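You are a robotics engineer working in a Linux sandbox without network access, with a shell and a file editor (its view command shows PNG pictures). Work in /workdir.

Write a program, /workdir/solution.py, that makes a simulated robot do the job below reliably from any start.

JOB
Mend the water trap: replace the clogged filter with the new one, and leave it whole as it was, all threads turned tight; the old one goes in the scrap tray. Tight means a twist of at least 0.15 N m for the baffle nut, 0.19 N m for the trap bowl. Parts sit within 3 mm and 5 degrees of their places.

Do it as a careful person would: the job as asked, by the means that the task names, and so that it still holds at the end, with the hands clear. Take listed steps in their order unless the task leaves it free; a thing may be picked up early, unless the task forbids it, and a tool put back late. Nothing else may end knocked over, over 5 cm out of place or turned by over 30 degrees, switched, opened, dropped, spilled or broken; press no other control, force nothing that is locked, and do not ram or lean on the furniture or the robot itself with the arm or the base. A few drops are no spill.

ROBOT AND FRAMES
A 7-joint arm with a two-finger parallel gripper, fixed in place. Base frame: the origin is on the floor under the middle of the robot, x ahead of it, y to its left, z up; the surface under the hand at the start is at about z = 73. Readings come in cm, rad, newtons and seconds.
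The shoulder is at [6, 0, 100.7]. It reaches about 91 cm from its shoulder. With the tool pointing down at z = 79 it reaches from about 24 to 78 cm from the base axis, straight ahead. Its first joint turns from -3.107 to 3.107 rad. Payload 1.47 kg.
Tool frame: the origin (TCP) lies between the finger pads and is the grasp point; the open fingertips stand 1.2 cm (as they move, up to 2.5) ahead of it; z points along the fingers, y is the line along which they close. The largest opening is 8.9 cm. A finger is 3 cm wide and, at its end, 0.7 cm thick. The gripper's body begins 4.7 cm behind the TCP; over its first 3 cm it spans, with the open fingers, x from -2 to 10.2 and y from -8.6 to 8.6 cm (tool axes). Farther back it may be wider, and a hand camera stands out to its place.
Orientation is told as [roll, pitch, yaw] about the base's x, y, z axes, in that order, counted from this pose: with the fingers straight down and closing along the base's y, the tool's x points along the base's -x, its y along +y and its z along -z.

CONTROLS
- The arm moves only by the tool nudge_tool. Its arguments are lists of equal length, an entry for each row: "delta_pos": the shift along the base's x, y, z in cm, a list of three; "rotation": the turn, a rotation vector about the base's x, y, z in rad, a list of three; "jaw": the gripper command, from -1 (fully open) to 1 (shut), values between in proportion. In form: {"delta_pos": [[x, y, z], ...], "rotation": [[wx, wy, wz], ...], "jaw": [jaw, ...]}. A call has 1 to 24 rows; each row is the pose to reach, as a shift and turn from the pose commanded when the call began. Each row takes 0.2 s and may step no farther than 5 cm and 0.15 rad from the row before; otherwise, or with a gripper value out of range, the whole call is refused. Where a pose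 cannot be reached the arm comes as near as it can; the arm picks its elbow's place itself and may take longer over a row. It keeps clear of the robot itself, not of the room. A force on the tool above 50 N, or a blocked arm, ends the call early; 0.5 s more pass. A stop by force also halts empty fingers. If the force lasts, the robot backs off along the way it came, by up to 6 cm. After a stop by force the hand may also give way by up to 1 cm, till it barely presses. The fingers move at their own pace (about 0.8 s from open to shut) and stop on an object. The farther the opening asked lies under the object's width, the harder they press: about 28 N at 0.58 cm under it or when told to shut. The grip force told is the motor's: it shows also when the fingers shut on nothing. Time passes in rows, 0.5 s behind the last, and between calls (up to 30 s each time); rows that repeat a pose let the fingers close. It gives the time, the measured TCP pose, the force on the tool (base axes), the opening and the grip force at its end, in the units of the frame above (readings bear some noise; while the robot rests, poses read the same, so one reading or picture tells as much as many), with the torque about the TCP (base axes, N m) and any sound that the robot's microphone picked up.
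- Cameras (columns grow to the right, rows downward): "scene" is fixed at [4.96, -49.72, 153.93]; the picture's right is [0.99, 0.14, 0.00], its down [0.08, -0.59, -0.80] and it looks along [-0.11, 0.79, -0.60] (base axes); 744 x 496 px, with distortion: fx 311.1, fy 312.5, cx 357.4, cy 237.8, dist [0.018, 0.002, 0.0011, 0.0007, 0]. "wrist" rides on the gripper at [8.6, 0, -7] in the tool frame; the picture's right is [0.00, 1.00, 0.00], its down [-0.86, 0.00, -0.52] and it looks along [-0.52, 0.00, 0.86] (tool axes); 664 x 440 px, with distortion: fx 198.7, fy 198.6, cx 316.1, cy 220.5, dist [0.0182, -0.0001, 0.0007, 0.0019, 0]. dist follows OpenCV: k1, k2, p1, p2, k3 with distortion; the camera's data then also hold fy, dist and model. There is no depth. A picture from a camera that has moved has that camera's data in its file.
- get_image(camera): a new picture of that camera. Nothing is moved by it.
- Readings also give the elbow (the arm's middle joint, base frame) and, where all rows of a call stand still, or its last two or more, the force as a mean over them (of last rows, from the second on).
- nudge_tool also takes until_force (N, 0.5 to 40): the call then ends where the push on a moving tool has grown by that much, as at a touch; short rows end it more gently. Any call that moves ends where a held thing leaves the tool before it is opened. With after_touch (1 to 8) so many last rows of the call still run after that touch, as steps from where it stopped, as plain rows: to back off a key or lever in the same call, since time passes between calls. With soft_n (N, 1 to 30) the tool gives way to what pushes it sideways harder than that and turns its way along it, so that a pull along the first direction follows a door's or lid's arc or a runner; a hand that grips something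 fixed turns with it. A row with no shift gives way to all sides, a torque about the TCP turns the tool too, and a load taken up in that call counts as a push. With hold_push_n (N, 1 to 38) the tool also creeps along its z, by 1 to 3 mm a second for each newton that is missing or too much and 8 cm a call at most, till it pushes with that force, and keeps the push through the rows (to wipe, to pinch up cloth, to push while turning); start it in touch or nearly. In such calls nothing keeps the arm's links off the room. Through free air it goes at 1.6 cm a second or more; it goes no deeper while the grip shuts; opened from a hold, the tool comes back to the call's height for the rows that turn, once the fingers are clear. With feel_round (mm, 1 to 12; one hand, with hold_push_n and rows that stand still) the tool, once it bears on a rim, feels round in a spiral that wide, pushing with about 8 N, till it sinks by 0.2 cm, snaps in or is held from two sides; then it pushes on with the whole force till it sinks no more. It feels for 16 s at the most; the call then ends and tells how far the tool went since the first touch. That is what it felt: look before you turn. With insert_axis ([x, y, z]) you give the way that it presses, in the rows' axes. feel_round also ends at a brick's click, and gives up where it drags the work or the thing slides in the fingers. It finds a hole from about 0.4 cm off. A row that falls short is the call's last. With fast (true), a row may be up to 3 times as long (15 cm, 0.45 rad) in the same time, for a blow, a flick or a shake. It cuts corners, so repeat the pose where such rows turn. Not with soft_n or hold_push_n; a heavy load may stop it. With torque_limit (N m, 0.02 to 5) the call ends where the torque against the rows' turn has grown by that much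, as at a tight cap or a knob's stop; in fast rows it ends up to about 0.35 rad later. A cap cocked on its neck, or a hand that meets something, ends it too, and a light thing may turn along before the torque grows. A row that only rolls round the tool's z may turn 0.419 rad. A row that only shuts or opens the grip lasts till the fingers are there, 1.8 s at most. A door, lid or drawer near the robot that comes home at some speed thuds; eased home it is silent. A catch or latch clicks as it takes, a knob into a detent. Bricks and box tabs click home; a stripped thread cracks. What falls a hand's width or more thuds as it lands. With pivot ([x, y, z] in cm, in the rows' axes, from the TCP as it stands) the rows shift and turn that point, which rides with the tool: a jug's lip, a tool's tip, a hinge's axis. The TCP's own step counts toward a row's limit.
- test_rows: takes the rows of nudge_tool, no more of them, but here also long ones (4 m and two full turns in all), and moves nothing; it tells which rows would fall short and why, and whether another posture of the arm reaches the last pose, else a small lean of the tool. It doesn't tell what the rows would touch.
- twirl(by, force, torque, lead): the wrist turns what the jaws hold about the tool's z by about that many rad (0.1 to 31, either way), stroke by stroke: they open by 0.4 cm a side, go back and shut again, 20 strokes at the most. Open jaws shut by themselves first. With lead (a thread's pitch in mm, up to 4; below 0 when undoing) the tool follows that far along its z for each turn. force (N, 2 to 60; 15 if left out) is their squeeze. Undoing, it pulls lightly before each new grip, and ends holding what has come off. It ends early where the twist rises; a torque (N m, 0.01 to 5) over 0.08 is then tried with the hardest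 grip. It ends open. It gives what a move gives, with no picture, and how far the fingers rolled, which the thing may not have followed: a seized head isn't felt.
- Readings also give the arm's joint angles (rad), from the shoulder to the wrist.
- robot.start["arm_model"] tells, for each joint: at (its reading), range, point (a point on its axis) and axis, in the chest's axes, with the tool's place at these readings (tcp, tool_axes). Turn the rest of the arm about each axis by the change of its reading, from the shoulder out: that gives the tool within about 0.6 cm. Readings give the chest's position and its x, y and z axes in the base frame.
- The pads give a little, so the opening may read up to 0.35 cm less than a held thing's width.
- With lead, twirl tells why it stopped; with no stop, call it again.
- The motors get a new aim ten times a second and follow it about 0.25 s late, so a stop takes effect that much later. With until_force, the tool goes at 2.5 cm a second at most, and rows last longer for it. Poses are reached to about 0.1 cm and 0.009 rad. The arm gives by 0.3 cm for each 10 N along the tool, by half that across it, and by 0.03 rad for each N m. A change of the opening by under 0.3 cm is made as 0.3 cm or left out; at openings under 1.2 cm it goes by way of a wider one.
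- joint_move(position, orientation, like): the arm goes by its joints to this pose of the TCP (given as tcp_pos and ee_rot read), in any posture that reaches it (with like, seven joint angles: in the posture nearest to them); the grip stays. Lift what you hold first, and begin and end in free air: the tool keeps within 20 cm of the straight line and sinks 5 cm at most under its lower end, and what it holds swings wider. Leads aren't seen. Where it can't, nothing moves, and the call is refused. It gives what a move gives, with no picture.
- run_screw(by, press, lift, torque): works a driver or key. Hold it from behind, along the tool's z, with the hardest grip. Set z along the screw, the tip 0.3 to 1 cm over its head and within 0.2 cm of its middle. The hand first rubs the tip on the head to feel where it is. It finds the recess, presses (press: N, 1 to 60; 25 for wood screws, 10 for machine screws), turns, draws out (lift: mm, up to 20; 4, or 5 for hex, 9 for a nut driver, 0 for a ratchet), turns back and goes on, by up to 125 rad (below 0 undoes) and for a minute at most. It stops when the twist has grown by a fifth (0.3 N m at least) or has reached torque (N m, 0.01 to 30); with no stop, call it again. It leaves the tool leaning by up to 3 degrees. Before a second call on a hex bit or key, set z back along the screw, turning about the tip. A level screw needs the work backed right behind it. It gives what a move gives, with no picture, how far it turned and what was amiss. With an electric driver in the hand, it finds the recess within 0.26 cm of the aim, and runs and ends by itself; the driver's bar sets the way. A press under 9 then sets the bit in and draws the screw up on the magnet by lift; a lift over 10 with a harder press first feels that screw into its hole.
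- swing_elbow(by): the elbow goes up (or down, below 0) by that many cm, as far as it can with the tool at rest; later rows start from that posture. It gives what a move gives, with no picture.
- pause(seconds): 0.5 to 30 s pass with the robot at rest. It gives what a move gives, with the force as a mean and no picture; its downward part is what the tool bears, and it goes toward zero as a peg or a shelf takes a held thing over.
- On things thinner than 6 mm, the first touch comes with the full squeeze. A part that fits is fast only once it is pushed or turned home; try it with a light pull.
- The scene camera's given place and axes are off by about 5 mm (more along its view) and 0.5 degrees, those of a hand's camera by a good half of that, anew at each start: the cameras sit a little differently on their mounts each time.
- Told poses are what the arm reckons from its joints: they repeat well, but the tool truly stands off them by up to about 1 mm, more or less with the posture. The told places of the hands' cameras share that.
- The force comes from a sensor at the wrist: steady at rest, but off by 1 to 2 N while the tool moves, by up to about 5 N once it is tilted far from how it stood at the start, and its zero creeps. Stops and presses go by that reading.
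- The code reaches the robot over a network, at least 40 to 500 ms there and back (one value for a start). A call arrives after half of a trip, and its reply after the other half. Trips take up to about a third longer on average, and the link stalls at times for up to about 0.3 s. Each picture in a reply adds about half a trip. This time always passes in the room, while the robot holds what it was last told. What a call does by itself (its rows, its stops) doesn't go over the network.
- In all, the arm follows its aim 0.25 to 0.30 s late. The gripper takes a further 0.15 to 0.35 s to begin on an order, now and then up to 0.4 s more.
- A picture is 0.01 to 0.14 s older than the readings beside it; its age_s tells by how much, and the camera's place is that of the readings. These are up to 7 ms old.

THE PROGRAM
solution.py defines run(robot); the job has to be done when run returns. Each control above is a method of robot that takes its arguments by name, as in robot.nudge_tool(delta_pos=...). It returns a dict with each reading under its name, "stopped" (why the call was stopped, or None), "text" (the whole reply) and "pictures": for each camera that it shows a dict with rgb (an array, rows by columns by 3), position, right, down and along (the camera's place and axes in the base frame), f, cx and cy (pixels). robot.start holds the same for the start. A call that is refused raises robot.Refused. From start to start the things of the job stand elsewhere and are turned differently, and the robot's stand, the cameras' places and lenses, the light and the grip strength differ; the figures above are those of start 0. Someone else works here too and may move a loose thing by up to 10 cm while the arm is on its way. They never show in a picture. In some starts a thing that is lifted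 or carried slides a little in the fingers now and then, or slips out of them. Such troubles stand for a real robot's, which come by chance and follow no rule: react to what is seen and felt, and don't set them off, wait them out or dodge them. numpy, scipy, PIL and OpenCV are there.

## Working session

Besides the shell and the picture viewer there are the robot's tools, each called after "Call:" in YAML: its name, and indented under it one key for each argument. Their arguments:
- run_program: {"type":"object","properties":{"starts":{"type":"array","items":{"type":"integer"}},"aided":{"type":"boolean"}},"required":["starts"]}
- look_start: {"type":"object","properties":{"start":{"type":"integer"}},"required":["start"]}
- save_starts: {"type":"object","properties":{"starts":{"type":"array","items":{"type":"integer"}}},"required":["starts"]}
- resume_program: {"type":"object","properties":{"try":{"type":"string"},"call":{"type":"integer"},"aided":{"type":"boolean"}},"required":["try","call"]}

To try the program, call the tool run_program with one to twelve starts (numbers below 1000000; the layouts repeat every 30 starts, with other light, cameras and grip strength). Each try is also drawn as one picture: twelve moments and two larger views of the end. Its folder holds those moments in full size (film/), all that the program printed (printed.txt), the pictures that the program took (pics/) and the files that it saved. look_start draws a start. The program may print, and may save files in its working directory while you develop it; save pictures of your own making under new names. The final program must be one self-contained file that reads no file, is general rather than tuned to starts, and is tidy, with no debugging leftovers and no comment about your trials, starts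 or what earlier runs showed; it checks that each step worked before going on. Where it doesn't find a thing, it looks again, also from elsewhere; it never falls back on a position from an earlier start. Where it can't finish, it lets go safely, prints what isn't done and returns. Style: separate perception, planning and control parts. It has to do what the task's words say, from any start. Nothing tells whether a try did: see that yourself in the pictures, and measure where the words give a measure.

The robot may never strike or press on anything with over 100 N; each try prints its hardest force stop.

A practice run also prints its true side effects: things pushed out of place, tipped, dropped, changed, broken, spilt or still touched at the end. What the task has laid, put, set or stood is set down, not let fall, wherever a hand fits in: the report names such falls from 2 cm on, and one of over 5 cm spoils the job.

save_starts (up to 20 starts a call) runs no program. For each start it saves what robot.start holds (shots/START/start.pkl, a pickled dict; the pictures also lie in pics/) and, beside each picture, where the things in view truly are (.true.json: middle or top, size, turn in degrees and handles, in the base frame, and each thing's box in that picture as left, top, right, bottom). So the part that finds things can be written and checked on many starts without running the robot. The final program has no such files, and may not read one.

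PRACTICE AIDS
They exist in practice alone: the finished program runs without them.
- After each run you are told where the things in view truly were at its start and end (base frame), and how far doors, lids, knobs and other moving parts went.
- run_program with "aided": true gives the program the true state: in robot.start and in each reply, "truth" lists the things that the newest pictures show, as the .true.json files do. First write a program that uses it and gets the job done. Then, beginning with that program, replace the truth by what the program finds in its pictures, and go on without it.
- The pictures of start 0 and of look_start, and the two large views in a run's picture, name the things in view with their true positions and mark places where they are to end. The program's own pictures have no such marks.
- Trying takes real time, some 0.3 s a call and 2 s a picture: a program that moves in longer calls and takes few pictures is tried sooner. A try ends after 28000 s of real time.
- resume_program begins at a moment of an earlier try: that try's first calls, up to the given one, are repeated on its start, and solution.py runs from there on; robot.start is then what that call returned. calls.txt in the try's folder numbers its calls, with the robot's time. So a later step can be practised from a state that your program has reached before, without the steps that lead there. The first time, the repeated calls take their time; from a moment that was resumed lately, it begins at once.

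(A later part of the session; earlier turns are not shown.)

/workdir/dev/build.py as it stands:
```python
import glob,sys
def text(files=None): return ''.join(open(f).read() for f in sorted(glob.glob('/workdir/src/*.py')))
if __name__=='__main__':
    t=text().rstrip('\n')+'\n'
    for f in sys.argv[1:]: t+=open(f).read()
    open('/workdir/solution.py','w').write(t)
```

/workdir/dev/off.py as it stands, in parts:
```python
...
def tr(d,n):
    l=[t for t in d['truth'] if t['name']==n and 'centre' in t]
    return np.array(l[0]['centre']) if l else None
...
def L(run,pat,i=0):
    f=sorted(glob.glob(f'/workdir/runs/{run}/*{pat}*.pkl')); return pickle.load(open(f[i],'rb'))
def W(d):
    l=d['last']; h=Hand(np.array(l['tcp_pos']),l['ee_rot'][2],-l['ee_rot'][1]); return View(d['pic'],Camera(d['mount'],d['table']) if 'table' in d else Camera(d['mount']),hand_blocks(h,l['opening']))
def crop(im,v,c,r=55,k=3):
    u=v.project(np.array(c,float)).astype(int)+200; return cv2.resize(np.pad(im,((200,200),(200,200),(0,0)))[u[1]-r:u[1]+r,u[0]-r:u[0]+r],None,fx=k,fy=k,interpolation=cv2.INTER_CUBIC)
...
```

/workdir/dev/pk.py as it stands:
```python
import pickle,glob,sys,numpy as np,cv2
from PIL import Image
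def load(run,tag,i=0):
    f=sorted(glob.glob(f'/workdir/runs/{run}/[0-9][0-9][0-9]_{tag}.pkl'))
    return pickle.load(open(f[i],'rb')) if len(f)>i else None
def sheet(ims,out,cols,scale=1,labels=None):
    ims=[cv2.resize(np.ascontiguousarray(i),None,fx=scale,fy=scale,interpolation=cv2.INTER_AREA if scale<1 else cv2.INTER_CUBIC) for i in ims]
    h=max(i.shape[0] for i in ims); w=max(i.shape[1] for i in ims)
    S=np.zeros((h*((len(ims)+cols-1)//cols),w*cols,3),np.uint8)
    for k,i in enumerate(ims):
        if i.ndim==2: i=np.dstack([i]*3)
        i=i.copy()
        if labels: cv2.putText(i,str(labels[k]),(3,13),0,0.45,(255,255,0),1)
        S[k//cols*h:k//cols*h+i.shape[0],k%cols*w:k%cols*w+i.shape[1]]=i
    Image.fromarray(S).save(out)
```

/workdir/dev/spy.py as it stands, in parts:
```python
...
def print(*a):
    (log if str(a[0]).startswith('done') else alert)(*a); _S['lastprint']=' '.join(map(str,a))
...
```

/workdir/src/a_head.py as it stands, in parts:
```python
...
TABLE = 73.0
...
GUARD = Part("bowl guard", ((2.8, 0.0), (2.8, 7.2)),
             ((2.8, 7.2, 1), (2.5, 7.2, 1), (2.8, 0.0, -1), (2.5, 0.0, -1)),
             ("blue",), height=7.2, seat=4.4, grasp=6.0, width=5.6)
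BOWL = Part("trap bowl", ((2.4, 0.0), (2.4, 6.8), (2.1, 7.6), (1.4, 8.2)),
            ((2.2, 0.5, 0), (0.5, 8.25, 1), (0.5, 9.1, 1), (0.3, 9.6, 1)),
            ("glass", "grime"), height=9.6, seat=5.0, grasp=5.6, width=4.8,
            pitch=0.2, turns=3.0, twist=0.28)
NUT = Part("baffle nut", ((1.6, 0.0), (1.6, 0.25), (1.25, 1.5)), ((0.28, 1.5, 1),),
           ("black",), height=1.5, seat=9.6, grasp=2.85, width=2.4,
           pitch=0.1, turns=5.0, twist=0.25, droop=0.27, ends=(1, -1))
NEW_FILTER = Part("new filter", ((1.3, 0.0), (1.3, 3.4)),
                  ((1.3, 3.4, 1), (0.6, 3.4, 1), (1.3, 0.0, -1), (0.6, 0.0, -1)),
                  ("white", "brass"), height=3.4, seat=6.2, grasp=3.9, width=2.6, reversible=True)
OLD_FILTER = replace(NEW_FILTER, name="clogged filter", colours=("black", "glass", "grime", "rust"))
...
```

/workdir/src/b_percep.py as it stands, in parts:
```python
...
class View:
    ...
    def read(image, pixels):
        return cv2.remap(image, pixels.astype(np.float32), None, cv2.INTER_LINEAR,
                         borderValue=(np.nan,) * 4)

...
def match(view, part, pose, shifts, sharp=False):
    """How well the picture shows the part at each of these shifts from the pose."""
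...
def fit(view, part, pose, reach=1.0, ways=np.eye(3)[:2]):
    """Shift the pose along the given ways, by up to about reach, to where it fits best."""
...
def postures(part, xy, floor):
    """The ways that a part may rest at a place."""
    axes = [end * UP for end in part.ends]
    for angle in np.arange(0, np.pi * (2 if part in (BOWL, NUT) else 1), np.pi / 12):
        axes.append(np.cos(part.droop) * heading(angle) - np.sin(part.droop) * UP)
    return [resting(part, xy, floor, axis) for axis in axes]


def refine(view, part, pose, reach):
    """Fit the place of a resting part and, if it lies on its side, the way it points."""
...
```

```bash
        pose = fit(view, part, self.bench.seated(part, 0.2), 0.5, UP[None])
        return replace(pose, spin=slots(view, pose, GUARD.height / 2)[1]) if part is GUARD else pose

    def is_on_trap(self, part, pose):
        return pose.score > (0.6 * self.as_found[part].score if part in self.as_found else self.SURE)

    # ---- taking and setting down ----

    def descend(self, hand):
        """Bring the open fingers down round a part."""
        if self.arm.move(hand, step=0.5, touch=6):
            raise Trouble("the fingers met something on the way down")
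        self.arm.settle(hand)

    def close_on(self, part):
        self.arm.jaws(0.0)
        if not part.width - 0.4 < self.arm.opening < 2 * part.radius + 0.4:
            raise Trouble(f"the jaws did not close on the {part.name}")

    def get(self, part):
        """Have the part upright in a straight hand, wherever and however it rests."""
        if part in self.bench.fitted:
            return self.take_off(part)
        for _ in range(self.TRIES + 1):
            self.pick_up(part)
            if not self.arm.hold.tilt:
                return
            self.put_aside()
        raise Trouble(f"the {part.name} does not stand up")

    def pick_up(self, part):
        arm, bench = self.arm, self.bench
        arm.jaws(open_for(part))
        for _ in range(self.TRIES):
            hand, hold = self.first_in_reach(bench.grasps(part))
            lean = hand.tilt - hold.tilt
            over = skin(part, bench.poses[part])[:, 2].max() + 1.4
            self.travel(fingers_over(hand, arm.opening, over + 3))
            if self.sight(part):
                arm.move(fingers_over(bench.aim(hold, bench.poses[part], hand.yaw, lean), arm.opening, over))
                if self.sight(part):
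                    break
        else:
            raise Trouble(f"the {part.name} does not stay put")
        pose = bench.poses[part]
        self.descend(bench.aim(hold, pose, hand.yaw, lean))
        self.close_on(part)
        arm.hold = Hold(part, arm.hand.local(pose.centre) * [1, 0, 1], hold.tilt, pose.spin - arm.hand.yaw)
        bench.forget(part)

    def put_down(self, xy):
        """Lower the held part at a place until it bears, let go, and see how it rests."""
        arm, bench = self.arm, self.bench
        part = arm.hold.part
        hand, pose = self.first_in_reach(bench.placings(arm.hold, xy))
        self.travel(hand.shifted(4 * UP))
        touched = arm.move(hand.shifted(-1.2 * UP), step=0.3, touch=3)
        if not touched or arm.hand.xyz[2] > hand.xyz[2] + 1.8:
            raise Trouble(f"the {part.name} did not come to rest where it should")
        arm.jaws(open_for(part))
        bench.poses[part] = pose
        arm.move(fingers_over(hand, arm.opening, skin(part, pose)[:, 2].max() + 4))
        self.sight(part)

    def put_aside(self):
        """Set the held part down at a place that is seen to be bare."""
        arm, bench = self.arm, self.bench
        for _ in range(self.TRIES):
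            xy = bench.free_spot()
            hand, _ = self.first_in_reach(bench.placings(arm.hold, xy))
            if is_bare(self.look_from(hand.shifted(10 * UP)), xy, arm.hold.part.radius + 1.5):
                return self.put_down(xy)
            bench.bare = np.minimum(bench.bare, distance(xy))
        raise Trouble("there is no free place on the table")

    def park(self, part):
        if part in self.bench.fitted:
            self.take_off(part)
            self.put_aside()

    def scrap(self, part):
        bench = self.bench
        if part in bench.fitted or not self.scrapped(part):
            self.get(part)
            for _ in range(self.TRIES):
                was = bench.tray.xy
                above = bench.lookout(was, TABLE + 15)
                self.find_tray([self.look_from(above.shifted(4 * heading(above.yaw)))])
                if np.linalg.norm(bench.tray.xy - was) < 2:
                    break
            self.put_down(bench.tray.xy)
            if not self.scrapped(part):
                raise Trouble("the clogged filter is not in the tray")

    def scrapped(self, part):
        """Look whether the part is in the tray."""
        bench = self.bench
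        self.find_tray([self.look_from(bench.lookout(bench.poses[part].centre, TABLE + 17))])
        self.sight(part)
        return bench.in_tray(bench.poses[part].centre[:2], 0.8)

    # ---- taking the trap apart ----

    def take_off(self, part):
        arm, bench = self.arm, self.bench
        pose = self.sight_on_trap(part)
        raised = max(pose.centre[2] - self.as_found.setdefault(part, pose).centre[2], 0.0)
        arm.jaws(open_for(part))
        hand = self.over_trap(0.6 + STROKE if part.pitch else QUARTER, TABLE + part.seat + part.grasp)
        arm.settle(hand.at_height(TRAVEL - 1))
        self.descend(hand.shifted(raised * UP))
        self.close_on(part)
        if part.pitch:
            self.unscrew(part, hand)
        bench.forget(part)
        arm.hold = replace(usual_hold(part), spin=pose.spin - arm.hand.yaw)
        self.lift_off()

    def regrip(self, part, hand):
        """Let go of a part on its thread, turn the hand back, and take hold again."""
        arm = self.arm
        arm.jaws(open_for(part))
        arm.roll(hand.yaw - arm.hand.yaw, 0.0, 0.4)
        arm.move(hand)
        self.close_on(part)

    def held_by_thread(self, zero):
        """After a slight pull: if it met no force, pull a little farther to be sure. Then ease off."""
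        for pulled in (0.35, 0.8):
            if self.arm.force[2] - zero[2] < -2.5:
                self.arm.nudge(-pulled * UP)
                return True
            if pulled < 0.8:
                self.arm.nudge(0.45 * UP)
        return False

    def unscrew(self, part, hand):
        arm = self.arm
        lead = STROKE * part.pitch / (2 * np.pi)
        for stroke in range(int((part.turns + 3) * 2 * np.pi / STROKE)):
            if stroke:
                self.regrip(part, hand.shifted(min(stroke * lead, part.turns * part.pitch) * UP))
            zero = arm.force
            arm.roll(STROKE, lead, 0.3, then=0.35)
            if not self.held_by_thread(zero):
                return
        raise Trouble(f"the {part.name} does not come off its thread")

    def lift_off(self):
        """Draw the held part up off the trap, working it loose wherever it snaps in or binds."""
        arm = self.arm
        part, zero = arm.hold.part, arm.force
        high, low = self.bench.above_trap(arm.hold, arm.hand.yaw)
        for _ in range(8):
            if not arm.move(arm.hand.at_height(low.xyz[2]), step=0.5, touch=4):
                return self.travel(high) if high is low else arm.move(high, step=1.5)
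            if not self.work_loose(zero, 38 if part is GUARD else 15):
                break
        arm.hold = None
        raise Trouble(f"the {part.name} does not come off")

    def work_loose(self, zero, most):
        """Pull harder by steps, up to a force. True once the part follows the hand."""
        arm = self.arm
        z = arm.hand.xyz[2]
        for _ in range(16):
            pull = arm.bear(0.25, zero)
            if pull < 3 and arm.hand.xyz[2] > z + 0.4:
                return True
            if pull > most:
                break
        return False

    # ---- putting it together ----

    def refit(self, part):
        arm, bench = self.arm, self.bench
        self.get(part)
        self.lower_onto_trap(part)
        if part.pitch:
            self.start_thread(part)
        bench.mark_fitted(part)
        if part.pitch:
            self.screw_tight(part)
        arm.jaws(open_for(part))
        self.rise()
        if part is GUARD:
            self.snap_home()
        pose, was = self.sight_on_trap(part), self.as_found.get(part, bench.seated(part))
        if not self.is_on_trap(part, pose) or pose.centre[2] > was.centre[2] + 0.45:
            raise Trouble(f"the {part.name} does not sit as it should")

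    def lower_onto_trap(self, part):
        arm, bench = self.arm, self.bench
        yaw = self.over_trap(0.6 if part.pitch else QUARTER).yaw
        if part is GUARD:
            yaw += wrapped(self.as_found[GUARD].spin - arm.hold.spin - yaw, 2 * np.pi / SLOTS)
        hand = arm.hold.hand_for(bench.seated(part, part.turns * part.pitch).centre, yaw)
        high, low = bench.above_trap(arm.hold, yaw)
        self.travel(high)
        if high is not low:
            arm.move(low, step=0.5, touch=5)
        arm.settle(low)
        arm.move(hand.shifted(-0.8 * UP), step=0.3, touch=4)
        for _ in range(2):
            if arm.hand.xyz[2] > hand.xyz[2] + 1.4:
                arm.send([STILL] * 4, hold_push_n=8, feel_round=4, insert_axis=[0, 0, -1])
                arm.move(arm.hand.at_height(hand.xyz[2] - 0.8), step=0.3, touch=4)
        if arm.hand.xyz[2] > hand.xyz[2] + 1.4:
            self.lift_off()
            raise Trouble(f"the {part.name} does not go onto the trap")

    def start_thread(self, part):
        """Press the part lightly onto its thread, turn it one stroke, and try it with a pull."""
        arm = self.arm
        start = arm.hand
        for _ in range(3):
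            zero = arm.force
            arm.nudge(-0.2 * UP)
            arm.roll(-STROKE, 0.2 - STROKE * part.pitch / (2 * np.pi), 0.13, then=0.35, torque_limit=0.16)
            if self.held_by_thread(zero):
                return
            arm.settle(start.shifted(0.5 * UP))
            arm.move(start.shifted(-0.8 * UP), step=0.15, touch=3)
        self.lift_off()
        raise Trouble(f"the {part.name} does not take its thread")

    def screw_tight(self, part):
        arm = self.arm
        hand = self.over_trap(0.6, TABLE + part.seat + part.grasp)
        lead = STROKE * part.pitch / (2 * np.pi)
        for stroke in range(1, int((part.turns + 3) * 2 * np.pi / STROKE)):
            self.regrip(part, hand.shifted(max(part.turns * part.pitch - stroke * lead, 0) * UP))
            zero = arm.twist
            if arm.roll(-STROKE, -lead, 0.13, torque_limit=0.16):
                if (stroke + 1) * STROKE < (part.turns - 1) * 2 * np.pi:
                    raise Trouble(f"the {part.name} binds before it is home")
                if self.tighten(part, zero):
                    return
        raise Trouble(f"the {part.name} does not get tight")

    def tighten(self, part, zero):
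        """Turn on by small steps, reading the twist at rest. True once it is enough."""
        arm = self.arm
        for step in range(14):
            arm.roll(-0.04, 0.0, 0.1, then=0.0)
            twists = []
            for _ in range(3):
                arm.rest()
                twists.append(arm.twist - zero)
            if np.median(twists) > part.twist:
                return True
            if step > 3 and max(twists) < 0.08:
                break
        return False

    def snap_home(self):
        """Press the guard's rim down with the fingertips until it snaps in."""
        arm = self.arm
        arm.jaws(GUARD.width - 0.6)
        for turn in (0.35, QUARTER, 2.8):
            rim = self.over_trap(turn, TABLE + GUARD.seat + GUARD.height + fingertip(arm.opening))
            arm.settle(rim.shifted(1.5 * UP))
            zero = arm.force
            arm.heard = ""
            arm.move(rim.shifted(-0.6 * UP), step=0.15, touch=2)
            for _ in range(16):
                if "snap" in arm.heard or arm.bear(-0.3, zero) > 38:
                    break
            arm.move(arm.hand.shifted(2.5 * UP))
            if "snap" in arm.heard:
                return self.rise()
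        raise Trouble("the guard does not snap in")

    def stand_clear(self):
        """Set down what is still held, and take the open hand away from the things."""
        arm = self.arm
        if arm.hold:
            self.put_aside()
        arm.jaws(max(arm.opening + 1.5, 7.0))
        self.rise()
        arm.move(arm.hand.shifted(5 * UP - 10 * heading(self.bench.bearing(arm.hand.xyz))))


def run(robot):
    repair = Repair(robot)
    steps = list(repair.steps())
    try:
        while steps:
            steps[0][1]()
            print("done:", steps.pop(0)[0])
    except (Trouble, robot.Refused) as trouble:
        print(f"stopped: {trouble}. Not done: " + "; ".join(name for name, _ in steps))
    try:
        repair.stand_clear()
    except (Trouble, robot.Refused) as trouble:
        print(f"could not stand clear: {trouble}")
E
sed -i 's/from functools import cached_property/from functools import cached_property, partial/' src/a_head.py
python3 - <<'E'
p='/workdir/dev/spy.py'; s=open(p).read()
s=s.replace("rep.arm.mount.copy()","rep.arm.camera.mount.copy(),table=rep.arm.camera.table.copy(),hold=rep.arm.hold and (rep.arm.hold.part.name,rep.arm.hold.centre,rep.arm.hold.tilt)").replace("self.arm.mount","self.arm.camera.mount")
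s=s.replace("'lookout','lookouts','mark_fitted','bear','top_of_trap','above_trap',","'looks','look_from','way_to','first_in_reach','is_on_trap','held_by_thread',")
s=s.replace("            s.watch(l)\n            if name==","            elif name=='test_rows' and 'short' in l['text']: log('    ',_S['calls'],l['text'])\n            s.watch(l)\n            if name==")
open(p,'w').write(s)
p='/workdir/dev/off.py'; s=open(p).read()
s=s.replace("def V(d,m=None): return View(d['pic'],m,handpieces(d['last'])) if d['pic']['rgb'].shape[0]==440 else View(d['pic'])","def V(d,m=None): return View(d['pic'],Camera() if m is None else Camera(m),handpieces(d['last']) if d['pic']['rgb'].shape[0]==440 else ())")
s=s.replace("View(d['pic'],d['mount'],hand_blocks","View(d['pic'],Camera(d['mount'],d['table']) if 'table' in d else Camera(d['mount']),hand_blocks")
open(p,'w').write(s)
E
cat > dev/t5.py <<'E'
exec(open('/workdir/dev/off.py').read())
import time
b=Bench(np.array([6,0,100.7])); b.trap=np.array([69.,20.]); b.tray=Board(np.array([51.,20.]),1.6); b.leaflet=Board(np.array([81.,6.]),-0.04); b.bare=np.full(GRID.shape[:2],20.)
for part,xy,ax in ((NEW_FILTER,(76.5,23.5),UP),(NEW_FILTER,(60,5),heading(1.0)),(GUARD,(60,5),-UP),(GUARD,(60,5),heading(0.1)),(BOWL,(58,35),heading(3.0)),(NUT,(58,35),heading(2.0)*.96-.27*UP)):
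    b.poses={part:resting(part,xy,TABLE,ax)}; t=time.time(); g=b.grasps(part); h,hold=g[0]; b.poses={}
    s=b.free_spot(); pl=b.placings(hold,s)
    print(part.name,len(g),h,round(hold.tilt,2),hold.least_lean,'|',s,len(pl),pl[0],round(time.time()-t,1))
E
python3 dev/t5.py
```

```text
new filter 38 Hand(xyz=array([76.27, 23.38, 76.87]), yaw=np.float64(-2.6627624665136613), tilt=np.float64(-0.2)) -0.2 0.0 | [60.   8.5] 36 (Hand(xyz=array([60.04,  8.24, 76.87]), yaw=np.float64(-1.4146699609515543), tilt=np.float64(-0.2)), Pose(centre=array([60. ,  8.5, 74.7]), axis=array([0., 0., 1.]), score=0.0, spin=0.0)) 0.2
new filter 47 Hand(xyz=array([59.11,  3.61, 76.13]), yaw=np.float64(-5.283185307179586), tilt=0.62) -0.95 0.0 | [60.   8.5] 27 (Hand(xyz=array([60.16,  7.45, 76.36]), yaw=np.float64(-1.4146699609515543), tilt=-0.9507963267948966), Pose(centre=array([60. ,  8.5, 74.7]), axis=array([0., 0., 1.]), score=0.0, spin=0.0)) 0.1
bowl guard 916 Hand(xyz=array([59.93,  5.75, 78.76]), yaw=np.float64(-1.4784669920632976), tilt=0.6200000000000001) -2.52 1.5707963267948966 | [60.   8.5] 15 (Hand(xyz=array([60.34,  6.37, 76.56]), yaw=np.float64(-1.4146699609515543), tilt=-0.9507963267948965), Pose(centre=array([60. ,  8.5, 75.8]), axis=array([-0.16,  0.99,  0.  ]), score=0.0, spin=0.0)) 0.5
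bowl guard 24 Hand(xyz=array([61.09,  5.11, 77.1 ]), yaw=np.float64(-3.0415926535897926), tilt=np.float64(0.0)) -1.57 1.5707963267948966 | [60.   8.5] 25 (Hand(xyz=array([59.83,  9.59, 77.1 ]), yaw=np.float64(-1.4146699609515543), tilt=np.float64(0.0)), Pose(centre=array([60. ,  8.5, 75.8]), axis=array([-0.16,  0.99,  0.  ]), score=0.0, spin=0.0)) 0.1
trap bowl 20 Hand(xyz=array([57.75, 35.04, 76.46]), yaw=np.float64(-0.14159265358979267), tilt=0.62) -0.95 0.0 | [60.   8.5] 28 (Hand(xyz=array([60.16,  7.45, 78.06]), yaw=np.float64(-1.4146699609515543), tilt=-0.9507963267948966), Pose(centre=array([60. ,  8.5, 77.8]), axis=array([0., 0., 1.]), score=0.0, spin=0.0)) 0.1
baffle nut 25 Hand(xyz=array([57.35, 36.41, 76.13]), yaw=np.float64(-1.1415926535897927), tilt=0.62) -0.95 0.0 | [60.   8.5] 27 (Hand(xyz=array([60.16,  7.45, 75.9 ]), yaw=np.float64(-1.4146699609515543), tilt=-0.9507963267948966), Pose(centre=array([60.  ,  8.5 , 73.75]), axis=array([0., 0., 1.]), score=0.0, spin=0.0)) 0.1
```

```bash
cd /workdir && python3 dev/build.py dev/spy.py && python3 -m pyflakes solution.py 2>&1 | head
```

```text
python3.13: No module named pyflakes
```

Call:
run_program:
  starts: [30,37,36,42,49,33,43,59]
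  aided: true

```text
start 30: the program ran to its end; ended at 1004 s after 499 calls; force stops 1, the hardest at 50 N; side effects: none; picture: runs/018_start30/film.png
truly, at the start (base frame, cm): new filter middle [59.4, 29.6, 74.7], turned 138.0 degrees; baffle nut middle [69.0, 25.0, 83.3], turned -90.0 degrees; trap bowl middle [69.0, 25.0, 82.8], turned -90.0 degrees; bowl guard middle [69.0, 25.0, 81.0], turned -90.0 degrees; clogged filter middle [69.0, 25.0, 80.9], turned -90.0 degrees; scrap tray top [55.9, 20.7, 73.4], turned 99.0 degrees; scrap tray middle [55.9, 20.7, 74.1], turned 99.0 degrees
truly, at the end (base frame, cm): new filter middle [68.9, 25.1, 80.9], turned 140.0 degrees; baffle nut middle [69.0, 25.0, 83.3], turned 2.0 degrees; trap bowl middle [69.0, 25.0, 82.8], turned -84.0 degrees; bowl guard middle [69.0, 25.0, 81.0], turned -94.0 degrees; clogged filter middle [56.2, 21.0, 75.1], turned -36.0 degrees; scrap tray top [55.9, 20.7, 73.4], turned 99.0 degrees; scrap tray middle [55.9, 20.7, 74.1], turned 99.0 degrees
490 ['lower_onto_trap.bafflenut'] stopped in row 8: the force on the tool passed its limit at 50 N (the readings are from after the stop); the commanded pose is now the measured one []
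490 slide baffle nut [ 0.36 -0.06 -0.03] tilt 0 tcp [68.51, 25.11, 85.94]
490 trouble: the hand met something
952 ['lower_onto_trap.bowlguard'] None ['the tool went since the first touch: [-0.09, 0.29, -7.89]']
END done: check the scrap tray 1003.3 calls 499 cpu 18

start 37: the program ran to its end; ended at 882 s after 524 calls; force stops 1, the hardest at 50 N; side effects: none; picture: runs/018_start37/film.png
truly, at the start (base frame, cm): new filter middle [82.2, 17.1, 74.7], turned -49.0 degrees; baffle nut middle [69.0, 20.0, 83.3], turned -90.0 degrees; trap bowl middle [69.0, 20.0, 82.8], turned -90.0 degrees; bowl guard middle [69.0, 20.0, 81.0], turned -90.0 degrees; clogged filter middle [69.0, 20.0, 80.9], turned -90.0 degrees; scrap tray top [52.7, 23.1, 73.4], turned -43.0 degrees
truly, at the end (base frame, cm): baffle nut middle [69.0, 20.0, 83.3], turned 2.0 degrees; trap bowl middle [69.0, 20.0, 82.8], turned -80.0 degrees; bowl guard middle [69.0, 20.0, 81.0], turned -89.0 degrees; clogged filter middle [52.6, 23.0, 75.1], turned -131.0 degrees; scrap tray top [52.7, 23.1, 73.4], turned -43.0 degrees; scrap tray middle [52.7, 23.1, 74.1], turned -43.0 degrees
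449 ['lower_onto_trap.newfilter'] None ['the tool went since the first touch: [0.02, 0.34, -0.15]']
449 slide new filter [ 0.38 -0.    0.18] tilt 1 tcp [68.95, 20.3, 82.96]
474 ['lower_onto_trap.bafflenut'] stopped in row 8: the force on the tool passed its limit at 50 N (the readings are from after the stop); the commanded pose is now the measured one []
474 slide baffle nut [ 0.07 -0.03 -0.28] tilt 0 tcp [68.88, 20.05, 86.18]
474 trouble: the hand met something
END done: check the scrap tray 882.4 calls 524 cpu 22

start 36: the program ran to its end; ended at 878 s after 506 calls; force stops 0; side effects: none; picture: runs/018_start36/film.png
truly, at the start (base frame, cm): new filter middle [77.9, 9.5, 74.7], turned -60.0 degrees; baffle nut middle [69.0, 5.0, 83.3], turned -90.0 degrees; trap bowl middle [69.0, 5.0, 82.8], turned -90.0 degrees; bowl guard middle [69.0, 5.0, 81.0], turned -90.0 degrees; scrap tray top [58.2, 6.9, 73.4], turned 95.0 degrees; scrap tray middle [58.2, 6.9, 74.1], turned 95.0 degrees
truly, at the end (base frame, cm): new filter middle [69.0, 5.1, 80.9], turned -18.0 degrees; baffle nut middle [69.0, 5.0, 83.3], turned -12.0 degrees; trap bowl middle [69.0, 5.0, 82.8], turned -80.0 degrees; bowl guard middle [69.0, 5.0, 81.0], turned -97.0 degrees; clogged filter middle [58.0, 7.0, 75.1], turned -25.0 degrees; scrap tray top [58.2, 6.9, 73.4], turned 95.0 degrees; scrap tray middle [58.2, 6.9, 74.1], turned 95.0 degrees
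170 MOVED trap bowl [69.0, 5.0, 83.3] -> [68.6, 5.1, 83.8] tilt 1 tcp [68.8, 5.09, 84.6] ['unscrew.trapbowl']
344 MOVED baffle nut [69.0, 5.0, 83.8] -> [68.7, 5.2, 84.2] tilt 0 tcp [68.83, 5.16, 86.3] ['unscrew.bafflenut']
455 ['lower_onto_trap.newfilter'] None ['the tool went since the first touch: [0.17, 0.1, -0.05]']
843 ['lower_onto_trap.bowlguard'] None ['the tool went since the first touch: [0.18, 0.21, -7.87]']
END done: check the scrap tray 878.0 calls 506 cpu 18

start 42: the program ran to its end; ended at 832 s after 491 calls; force stops 0; side effects: none; picture: runs/018_start42/film.png
truly, at the start (base frame, cm): new filter middle [76.5, 23.5, 74.7], turned 177.0 degrees; baffle nut middle [69.0, 20.0, 83.3], turned -90.0 degrees; trap bowl middle [69.0, 20.0, 82.8], turned -90.0 degrees; bowl guard middle [69.0, 20.0, 81.0], turned -90.0 degrees; clogged filter middle [69.0, 20.0, 80.9], turned -90.0 degrees; scrap tray top [51.2, 20.0, 73.4], turned -90.0 degrees; scrap tray middle [51.2, 20.0, 74.1], turned -90.0 degrees
truly, at the end (base frame, cm): new filter middle [69.1, 20.0, 80.9], turned -103.0 degrees; baffle nut middle [69.0, 20.0, 83.3], turned -1.0 degrees; trap bowl middle [69.0, 20.0, 82.8], turned 24.0 degrees; bowl guard middle [69.0, 20.0, 81.0], turned -89.0 degrees; clogged filter middle [50.9, 20.1, 75.1], turned -44.0 degrees; scrap tray top [51.2, 20.0, 73.4], turned -90.0 degrees; scrap tray middle [51.2, 20.0, 74.1], turned -90.0 degrees
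END done: check the scrap tray 831.5 calls 491 cpu 19

start 49: the program ran to its end; ended at 565 s after 390 calls; force stops 0; side effects: none; picture: runs/018_start49/film.png
truly, at the start (base frame, cm): new filter middle [80.8, 7.0, 74.7], turned 96.0 degrees; baffle nut middle [69.0, 5.0, 83.3], turned -90.0 degrees; trap bowl middle [69.0, 5.0, 82.8], turned -90.0 degrees; bowl guard middle [69.0, 5.0, 81.0], turned -90.0 degrees; scrap tray top [54.8, 8.6, 73.4], turned 35.0 degrees
truly, at the end (base frame, cm): new filter middle [69.0, 5.1, 80.9], turned 30.0 degrees; baffle nut middle [44.5, -1.9, 73.7], turned -70.0 degrees; trap bowl middle [64.5, 20.1, 77.8], turned -130.0 degrees; bowl guard middle [59.0, -5.5, 76.6], turned -101.0 degrees; clogged filter middle [54.5, 8.5, 75.1], turned -85.0 degrees; scrap tray top [54.8, 8.6, 73.4], turned 35.0 degrees; scrap tray middle [54.8, 8.6, 74.1], turned 35.0 degrees
431 trouble: the baffle nut does not stay put
463 trouble: the baffle nut does not stay put
495 trouble: the baffle nut does not stay put
528 trouble: the baffle nut does not stay put
560 trouble: the baffle nut does not stay put
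560 stopped: giving up on the baffle nut. Not done: fit the baffle nut; fit the trap bowl; fit the bowl guard; check the scrap tray
END stopped: giving up on the baffle nut. No 565.3 calls 390 cpu 35

start 33: the program ran to its end; ended at 587 s after 381 calls; force stops 0; side effects: none; picture: runs/018_start33/film.png
truly, at the start (base frame, cm): new filter middle [72.6, 23.8, 74.7], turned -87.0 degrees; baffle nut middle [64.0, 20.0, 83.3], turned -90.0 degrees; trap bowl middle [64.0, 20.0, 82.8], turned -90.0 degrees; bowl guard middle [64.0, 20.0, 81.0], turned -90.0 degrees; clogged filter middle [64.0, 20.0, 80.9], turned -90.0 degrees; scrap tray top [45.6, 22.5, 73.4], turned -95.0 degrees
truly, at the end (base frame, cm): new filter middle [64.0, 19.9, 80.9], turned -13.0 degrees; baffle nut middle [40.0, 7.9, 73.7], turned -54.0 degrees; trap bowl middle [57.1, 33.0, 77.8], turned -131.0 degrees; bowl guard middle [54.5, 9.0, 76.6], turned -98.0 degrees; clogged filter middle [45.6, 22.4, 75.1], turned -56.0 degrees; scrap tray top [45.6, 22.5, 73.4], turned -95.0 degrees; scrap tray middle [45.6, 22.5, 74.1], turned -95.0 degrees
447 trouble: the baffle nut does not stay put
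481 trouble: the baffle nut does not stay put
515 trouble: the baffle nut does not stay put
548 trouble: the baffle nut does not stay put
582 trouble: the baffle nut does not stay put
582 stopped: giving up on the baffle nut. Not done: fit the baffle nut; fit the trap bowl; fit the bowl guard; check the scrap tray
END stopped: giving up on the baffle nut. No 587.4 calls 381 cpu 36

start 43: the program ran to its end; ended at 846 s after 486 calls; force stops 0; side effects: none; picture: runs/018_start43/film.png
truly, at the start (base frame, cm): new filter middle [80.2, 4.1, 74.7], turned -10.0 degrees; baffle nut middle [69.0, 5.0, 83.3], turned -90.0 degrees; trap bowl middle [69.0, 5.0, 82.8], turned -90.0 degrees; bowl guard middle [69.0, 5.0, 81.0], turned -90.0 degrees; clogged filter middle [69.0, 5.0, 80.9], turned -90.0 degrees; scrap tray top [51.2, 5.0, 73.4], turned -90.0 degrees
truly, at the end (base frame, cm): baffle nut middle [69.0, 5.0, 83.3], turned -12.0 degrees; trap bowl middle [69.0, 5.0, 82.8], turned -82.0 degrees; bowl guard middle [69.0, 5.0, 81.0], turned -91.0 degrees; clogged filter middle [51.0, 4.6, 75.1], turned -26.0 degrees; scrap tray top [51.2, 5.0, 73.4], turned -90.0 degrees; scrap tray middle [51.2, 5.0, 74.1], turned -90.0 degrees
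END done: check the scrap tray 846.3 calls 486 cpu 18

start 59: the program ran to its end; ended at 952 s after 525 calls; force stops 0; side effects: none; picture: runs/018_start59/film.png
truly, at the start (base frame, cm): new filter middle [80.1, -0.4, 74.7], turned 143.0 degrees; baffle nut middle [69.0, -5.0, 83.3], turned -90.0 degrees; trap bowl middle [69.0, -5.0, 82.8], turned -90.0 degrees; bowl guard middle [69.0, -5.0, 81.0], turned -90.0 degrees; clogged filter middle [69.0, -5.0, 80.9], turned -90.0 degrees; scrap tray top [51.2, -5.0, 73.4], turned -90.0 degrees; scrap tray middle [51.2, -5.0, 74.1], turned -90.0 degrees
truly, at the end (base frame, cm): baffle nut middle [69.0, -5.0, 83.3], turned -9.0 degrees; trap bowl middle [69.0, -5.0, 82.8], turned 154.0 degrees; bowl guard middle [69.0, -5.0, 81.0], turned -94.0 degrees; clogged filter middle [51.5, -5.0, 75.1], turned -155.0 degrees; scrap tray top [51.2, -5.0, 73.4], turned -90.0 degrees; scrap tray middle [51.2, -5.0, 74.1], turned -90.0 degrees
480 ['lower_onto_trap.newfilter'] None ['the tool went since the first touch: [-0.17, -0.01, -0.1]']
895 MOVED bowl guard [61.0, 7.1, 76.6] -> [61.4, 7.1, 76.6] tilt 0 tcp [61.43, 7.33, 79.05] ['pick_up.bowlguard']
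919 ['lower_onto_trap.bowlguard'] None ['the tool went since the first touch: [-0.22, 0.32, -7.93]']
END done: check the scrap tray 952.0 calls 525 cpu 26
```

```bash
cd /workdir && for s in 30 37; do sed -n '/> lower_onto_trap.bafflenut/,+6p' runs/018_start$s/log.txt | cut -c1-190 | head -7; done; sed -n '/> lower_onto_trap.newfilter/,+14p' runs/018_start37/log.txt | cut -c1-190;  sed -n '/> pick_up.bafflenut/,+40p' runs/018_start49/log.txt | grep '=' | cut -c1-190 | head -8
```

```text
 482.3 >> lower_onto_trap.bafflenut call 248
 484.3      249 nudge 5  [44.92, 31.8, 85.5] [-0.002, -0.889] F [0.2, 0.0, -0.3] M 0.01 o 2.39 q7 -1.452  
 484.3   in hand baffle nut [ 0.19  0.08 -2.1 ] 0
 487.2      250 nudge 10  [68.93, 25.1, 87.73] [-0.007, -0.22] F [-0.1, 0.6, -0.3] M 0.03 o 2.39 q7 -2.391  
 489.6      251 nudge 9 {'until_force': 4} [68.51, 25.11, 85.94] [0.019, -0.217] F [-3.0, 0.5, 0.6] M -0.01 o 2.44 q7 -2.395 in row 8: the force on the tool passed its limit at  
 489.6 ## ['lower_onto_trap.bafflenut'] stopped in row 8: the force on the tool passed its limit at 50 N (the readings are from after the stop); the commanded pose is now the measured one []
 489.6 ## slide baffle nut [ 0.36 -0.06 -0.03] tilt 0 tcp [68.51, 25.11, 85.94]
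 466.1 >> lower_onto_trap.bafflenut call 280
 467.9      281 nudge 5  [54.44, 38.13, 85.9] [-0.005, -0.897] F [0.5, -0.1, -0.2] M 0.0 o 2.42 q7 -1.407  
 467.9   in hand baffle nut [ 0.05  0.02 -2.1 ] 1
 470.3      282 nudge 9  [68.88, 19.92, 87.63] [-0.002, -0.3] F [0.0, 0.4, 0.0] M 0.0 o 2.42 q7 -2.363  
 471.3      283 nudge 2  [68.89, 20.04, 87.84] [-0.002, -0.29] F [0.2, -0.3, -0.5] M 0.01 o 2.42 q7 -2.374  
 472.2      284 nudge 2  [68.83, 19.97, 87.81] [0.01, -0.29] F [0.3, 0.1, -0.1] M 0.0 o 2.42 q7 -2.377  
 474.3      285 nudge 9 {'until_force': 4} [68.88, 20.05, 86.18] [-0.003, -0.288] F [4.1, 2.8, 0.6] M 0.02 o 2.42 q7 -2.365 in row 8: the force on the tool passed its limit at  
 421.6 >> lower_onto_trap.newfilter call 259
 423.1      260 nudge 4  [50.36, -2.96, 85.74] [0.003, -1.641] F [0.5, 0.1, -0.6] M 0.0 o 2.57 q7 -1.562  
 423.1   in hand new filter [ 0.04  0.04 -2.24] 0
 426.1      261 nudge 11  [68.98, 19.96, 88.8] [0.002, -1.262] F [0.2, 0.1, -0.7] M 0.01 o 2.57 q7 -1.475  
 427.1      262 nudge 2  [68.96, 19.93, 88.82] [0.002, -1.264] F [0.1, 0.1, -0.7] M 0.0 o 2.57 q7 -1.475  
 430.7      263 nudge 22 {'until_force': 4} [68.91, 19.99, 84.88] [-0.004, -1.264] F [1.0, 1.3, -1.2] M 0.01 o 2.57 q7 -1.461 in row 15: the force on the tool changed by as much  
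 448.9      264 nudge 4 {'hold_push_n': 8, 'feel_round': 4, 'insert_axis': [0, 0, -1]} [68.95, 20.3, 82.96] [0.0, -1.279] F [0.06, 0.94, 6.45] M -0.03 o 2.42 q7 -1.44  ['the tool went since 
 448.9 ## ['lower_onto_trap.newfilter'] None ['the tool went since the first touch: [0.02, 0.34, -0.15]']
 448.9 ## slide new filter [ 0.38 -0.    0.18] tilt 1 tcp [68.95, 20.3, 82.96]
 450.0      265 nudge 3 {'until_force': 4} [68.91, 20.29, 82.96] [-0.002, -1.279] F [-1.1, 0.6, 1.0] M -0.01 o 2.42 q7 -1.438 in row 2: the force on the tool changed by as much a 
 451.4      266 nudge 2  [68.99, 20.3, 82.94] [-0.002, -1.279] F [-0.13, 0.16, 0.06] M 0.0 o 4.17 q7 -1.438  
 452.7      267 nudge 4  [68.98, 20.35, 91.42] [-0.002, -1.278] F [0.3, -0.3, -0.5] M 0.01 o 4.17 q7 -1.454  
 452.7 >> sight_on_trap.newfilter call 267
 453.7      268 nudge 2  [68.94, 19.93, 91.37] [-0.002, -1.265] F [0.2, 0.0, 0.0] M 0.01 o 4.17 q7 -1.473  
 453.7    = sight_on_trap Pose(centre=array([68.91, 19.96, 81.13]), axis=array([0., 0., 1.]), score=0.6182653427124023, spin=0.0)
 417.5    = sight False [44.44 -1.85 73.75] [0. 0. 1.] 0.9 err [-0.06  0.05  0.05]
 420.1    = sight False [44.5  -1.5  73.75] [-0. -0. -1.] 0.92 err [0.   0.4  0.05]
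 423.0    = sight False [44.43 -1.88 73.75] [0. 0. 1.] 0.89 err [-0.07  0.02  0.05]
 425.6    = sight True [44.46 -1.89 73.75] [0. 0. 1.] 0.92 err [-0.04  0.01  0.05]
 427.0    = sight False [44.47 -1.5  73.75] [-0. -0. -1.] 0.92 err [-0.03  0.4   0.05]
 430.9    = sight False [44.44 -1.79 73.75] [0. 0. 1.] 0.89 err [-0.06  0.11  0.05]
 439.0    = sight_on_trap Pose(centre=array([68.98,  5.04, 83.58]), axis=array([0., 0., 1.]), score=0.009868724304089579, spin=0.0)
 447.9    = find None [44.4  -1.88 73.75] [0. 0. 1.] 0.9 err [-0.1   0.02  0.05]
```

```bash
cd /workdir && cat > dev/v1.py <<'E'
exec(open('/workdir/dev/off.py').read())
ims=[]
for run,i in (('018_start49',0),('018_start49',1),('018_start49',4),('018_start30',0),('018_start30',1),('018_start36',1),('018_start59',1),('018_start42',1)):
    d=L(run,'pick_up.bafflenut-sight',i); v=W(d); c=tr(d,'baffle nut'); im=crop(d['pic']['rgb'],v,c,30,5); ims.append((255*(im/255.)**0.6).astype(np.uint8))
sheet(ims,'dev/v.png',4); print('ok')
E
python3 dev/v1.py
```

```text
ok
```

View /workdir/dev/v.png

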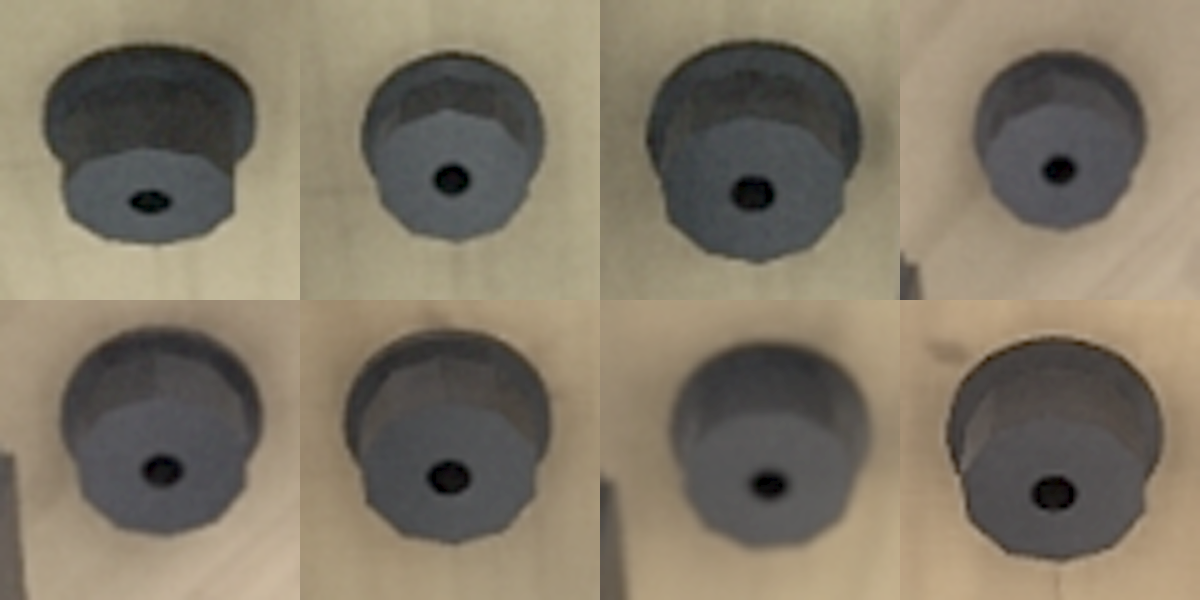

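```bash
cd /workdir && cat > dev/v4.py <<'E'
exec(open('/workdir/dev/off.py').read())
Z=np.zeros((1,3))
for part,n,pat in ((NUT,'baffle nut','sight.bafflenut'),(BOWL,'trap bowl','sight.trapbowl'),(NEW_FILTER,'new filter','sight.newfilter'),(OLD_FILTER,'clogged filter','sight.cloggedfilter'),(GUARD,'bowl guard','sight.bowlguard')):
  for run in ('018_start49','018_start30','018_start59','018_start37'):
    for f in sorted(glob.glob(f'runs/{run}/*{pat}.pkl'))[:3:2]:
        d=pickle.load(open(f,'rb')); v=W(d); c=tr(d,n)
        if c is None: continue
        fl=TABLE+0.4*(part is OLD_FILTER)
        P=[refine(v,part,fit(v,part,p,1.5),0.6) for p in postures(part,c[:2],fl)]
        s=n[:10].ljust(11)+run[-2:]
        for q in (0,2,1):
            Q=[(p.score,match(v,part,p,Z,True)[0]) for p in P if p.quarters==q]
            s+='  q%d '%q+('%.2f/%.2f'%max(Q) if Q else '    -    ')
        print(s,'err',P[0].centre-c)
E
python3 dev/v4.py
```

```text
baffle nut 49  q0 0.92/1.56  q2 0.92/1.26  q1 0.91/1.17 err [-0.04 -0.01  0.05]
baffle nut 49  q0 0.91/1.58  q2 0.92/1.29  q1 0.92/1.21 err [-0.03 -0.03  0.05]
baffle nut 30  q0 0.93/1.24  q2 0.71/1.03  q1 0.88/1.07 err [-0.04  0.12  0.05]
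baffle nut 30  q0 0.95/1.08  q2 0.74/0.91  q1 0.80/1.06 err [-0.05  0.22  0.05]
baffle nut 59  q0 0.93/1.11  q2 0.67/0.91  q1 0.82/0.99 err [ 0.18 -0.07  0.05]
baffle nut 59  q0 0.94/1.02  q2 0.68/0.84  q1 0.74/0.98 err [0.23 0.01 0.05]
baffle nut 37  q0 0.93/1.47  q2 0.90/1.21  q1 0.93/1.14 err [-0.07 -0.01  0.05]
baffle nut 37  q0 0.93/1.31  q2 0.88/1.18  q1 0.91/1.07 err [0.04 0.   0.05]
trap bowl  49  q0 0.61/1.07  q2     -      q1 0.30/0.65 err [-0.08  0.07  0.  ]
trap bowl  30  q0 0.52/0.87  q2     -      q1 0.25/0.58 err [-0.01  0.17  0.  ]
trap bowl  30  q0 0.44/0.81  q2     -      q1 0.26/0.62 err [0.   0.31 0.  ]
trap bowl  59  q0 0.38/0.84  q2     -      q1 0.19/0.55 err [0.15 0.03 0.  ]
trap bowl  59  q0 0.31/0.79  q2     -      q1 0.20/0.57 err [0.21 0.11 0.  ]
trap bowl  37  q0 0.58/1.02  q2     -      q1 0.24/0.65 err [-0.15  0.    0.  ]
trap bowl  37  q0 0.59/1.00  q2     -      q1 0.31/0.71 err [-0.15  0.    0.  ]
new filter 49  q0 0.68/1.00  q2     -      q1 0.45/0.67 err [0.06 0.01 0.  ]
new filter 49  q0 0.88/1.16  q2     -      q1 0.64/0.72 err [-0.01  0.04  0.  ]
new filter 30  q0 0.78/1.30  q2     -      q1 0.53/0.71 err [0.01 0.17 0.  ]
new filter 59  q0 0.79/0.99  q2     -      q1 0.53/0.66 err [0.18 0.04 0.  ]
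new filter 59  q0 0.84/0.96  q2     -      q1 0.58/0.67 err [ 0.07 -0.03  0.  ]
new filter 37  q0 0.71/1.33  q2     -      q1 0.39/0.72 err [-0.08 -0.04  0.  ]
new filter 37  q0 0.81/1.35  q2     -      q1 0.40/0.88 err [-0.11 -0.04  0.  ]
clogged fi 49  q0 0.94/1.24  q2     -      q1 0.77/0.83 err [-0.04 -0.04  0.  ]
clogged fi 30  q0 0.89/1.01  q2     -      q1 0.57/0.69 err [-0.24  0.19  0.  ]
clogged fi 30  q0 0.80/0.91  q2     -      q1 0.45/0.67 err [-0.11  0.12  0.  ]
clogged fi 59  q0 0.84/0.92  q2     -      q1 0.60/0.76 err [ 0.   -0.08  0.  ]
clogged fi 59  q0 0.87/0.94  q2     -      q1 0.49/0.82 err [0.38 0.01 0.  ]
clogged fi 37  q0 0.92/1.14  q2     -      q1 0.65/0.76 err [-0.11 -0.04  0.  ]
clogged fi 37  q0 0.92/1.02  q2     -      q1 0.43/0.71 err [-0.15 -0.1   0.  ]
bowl guard 49  q0 0.99/1.19  q2     -      q1 0.40/0.67 err [-0.01  0.06  0.  ]
bowl guard 30  q0 0.57/0.75  q2     -      q1 0.25/0.66 err [0.12 0.29 0.  ]
bowl guard 30  q0 0.48/0.71  q2     -      q1 0.34/0.59 err [0.17 0.31 0.  ]
bowl guard 59  q0 0.78/0.79  q2     -      q1 0.27/0.59 err [ 0.21 -0.15  0.  ]
bowl guard 59  q0 0.46/0.74  q2     -      q1 0.32/0.61 err [0.38 0.29 0.  ]
bowl guard 37  q0 1.00/1.04  q2     -      q1 0.39/0.63 err [-0.07  0.    0.  ]
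bowl guard 37  q0 1.00/1.02  q2     -      q1 0.46/0.71 err [-0.07  0.03  0.  ]
```

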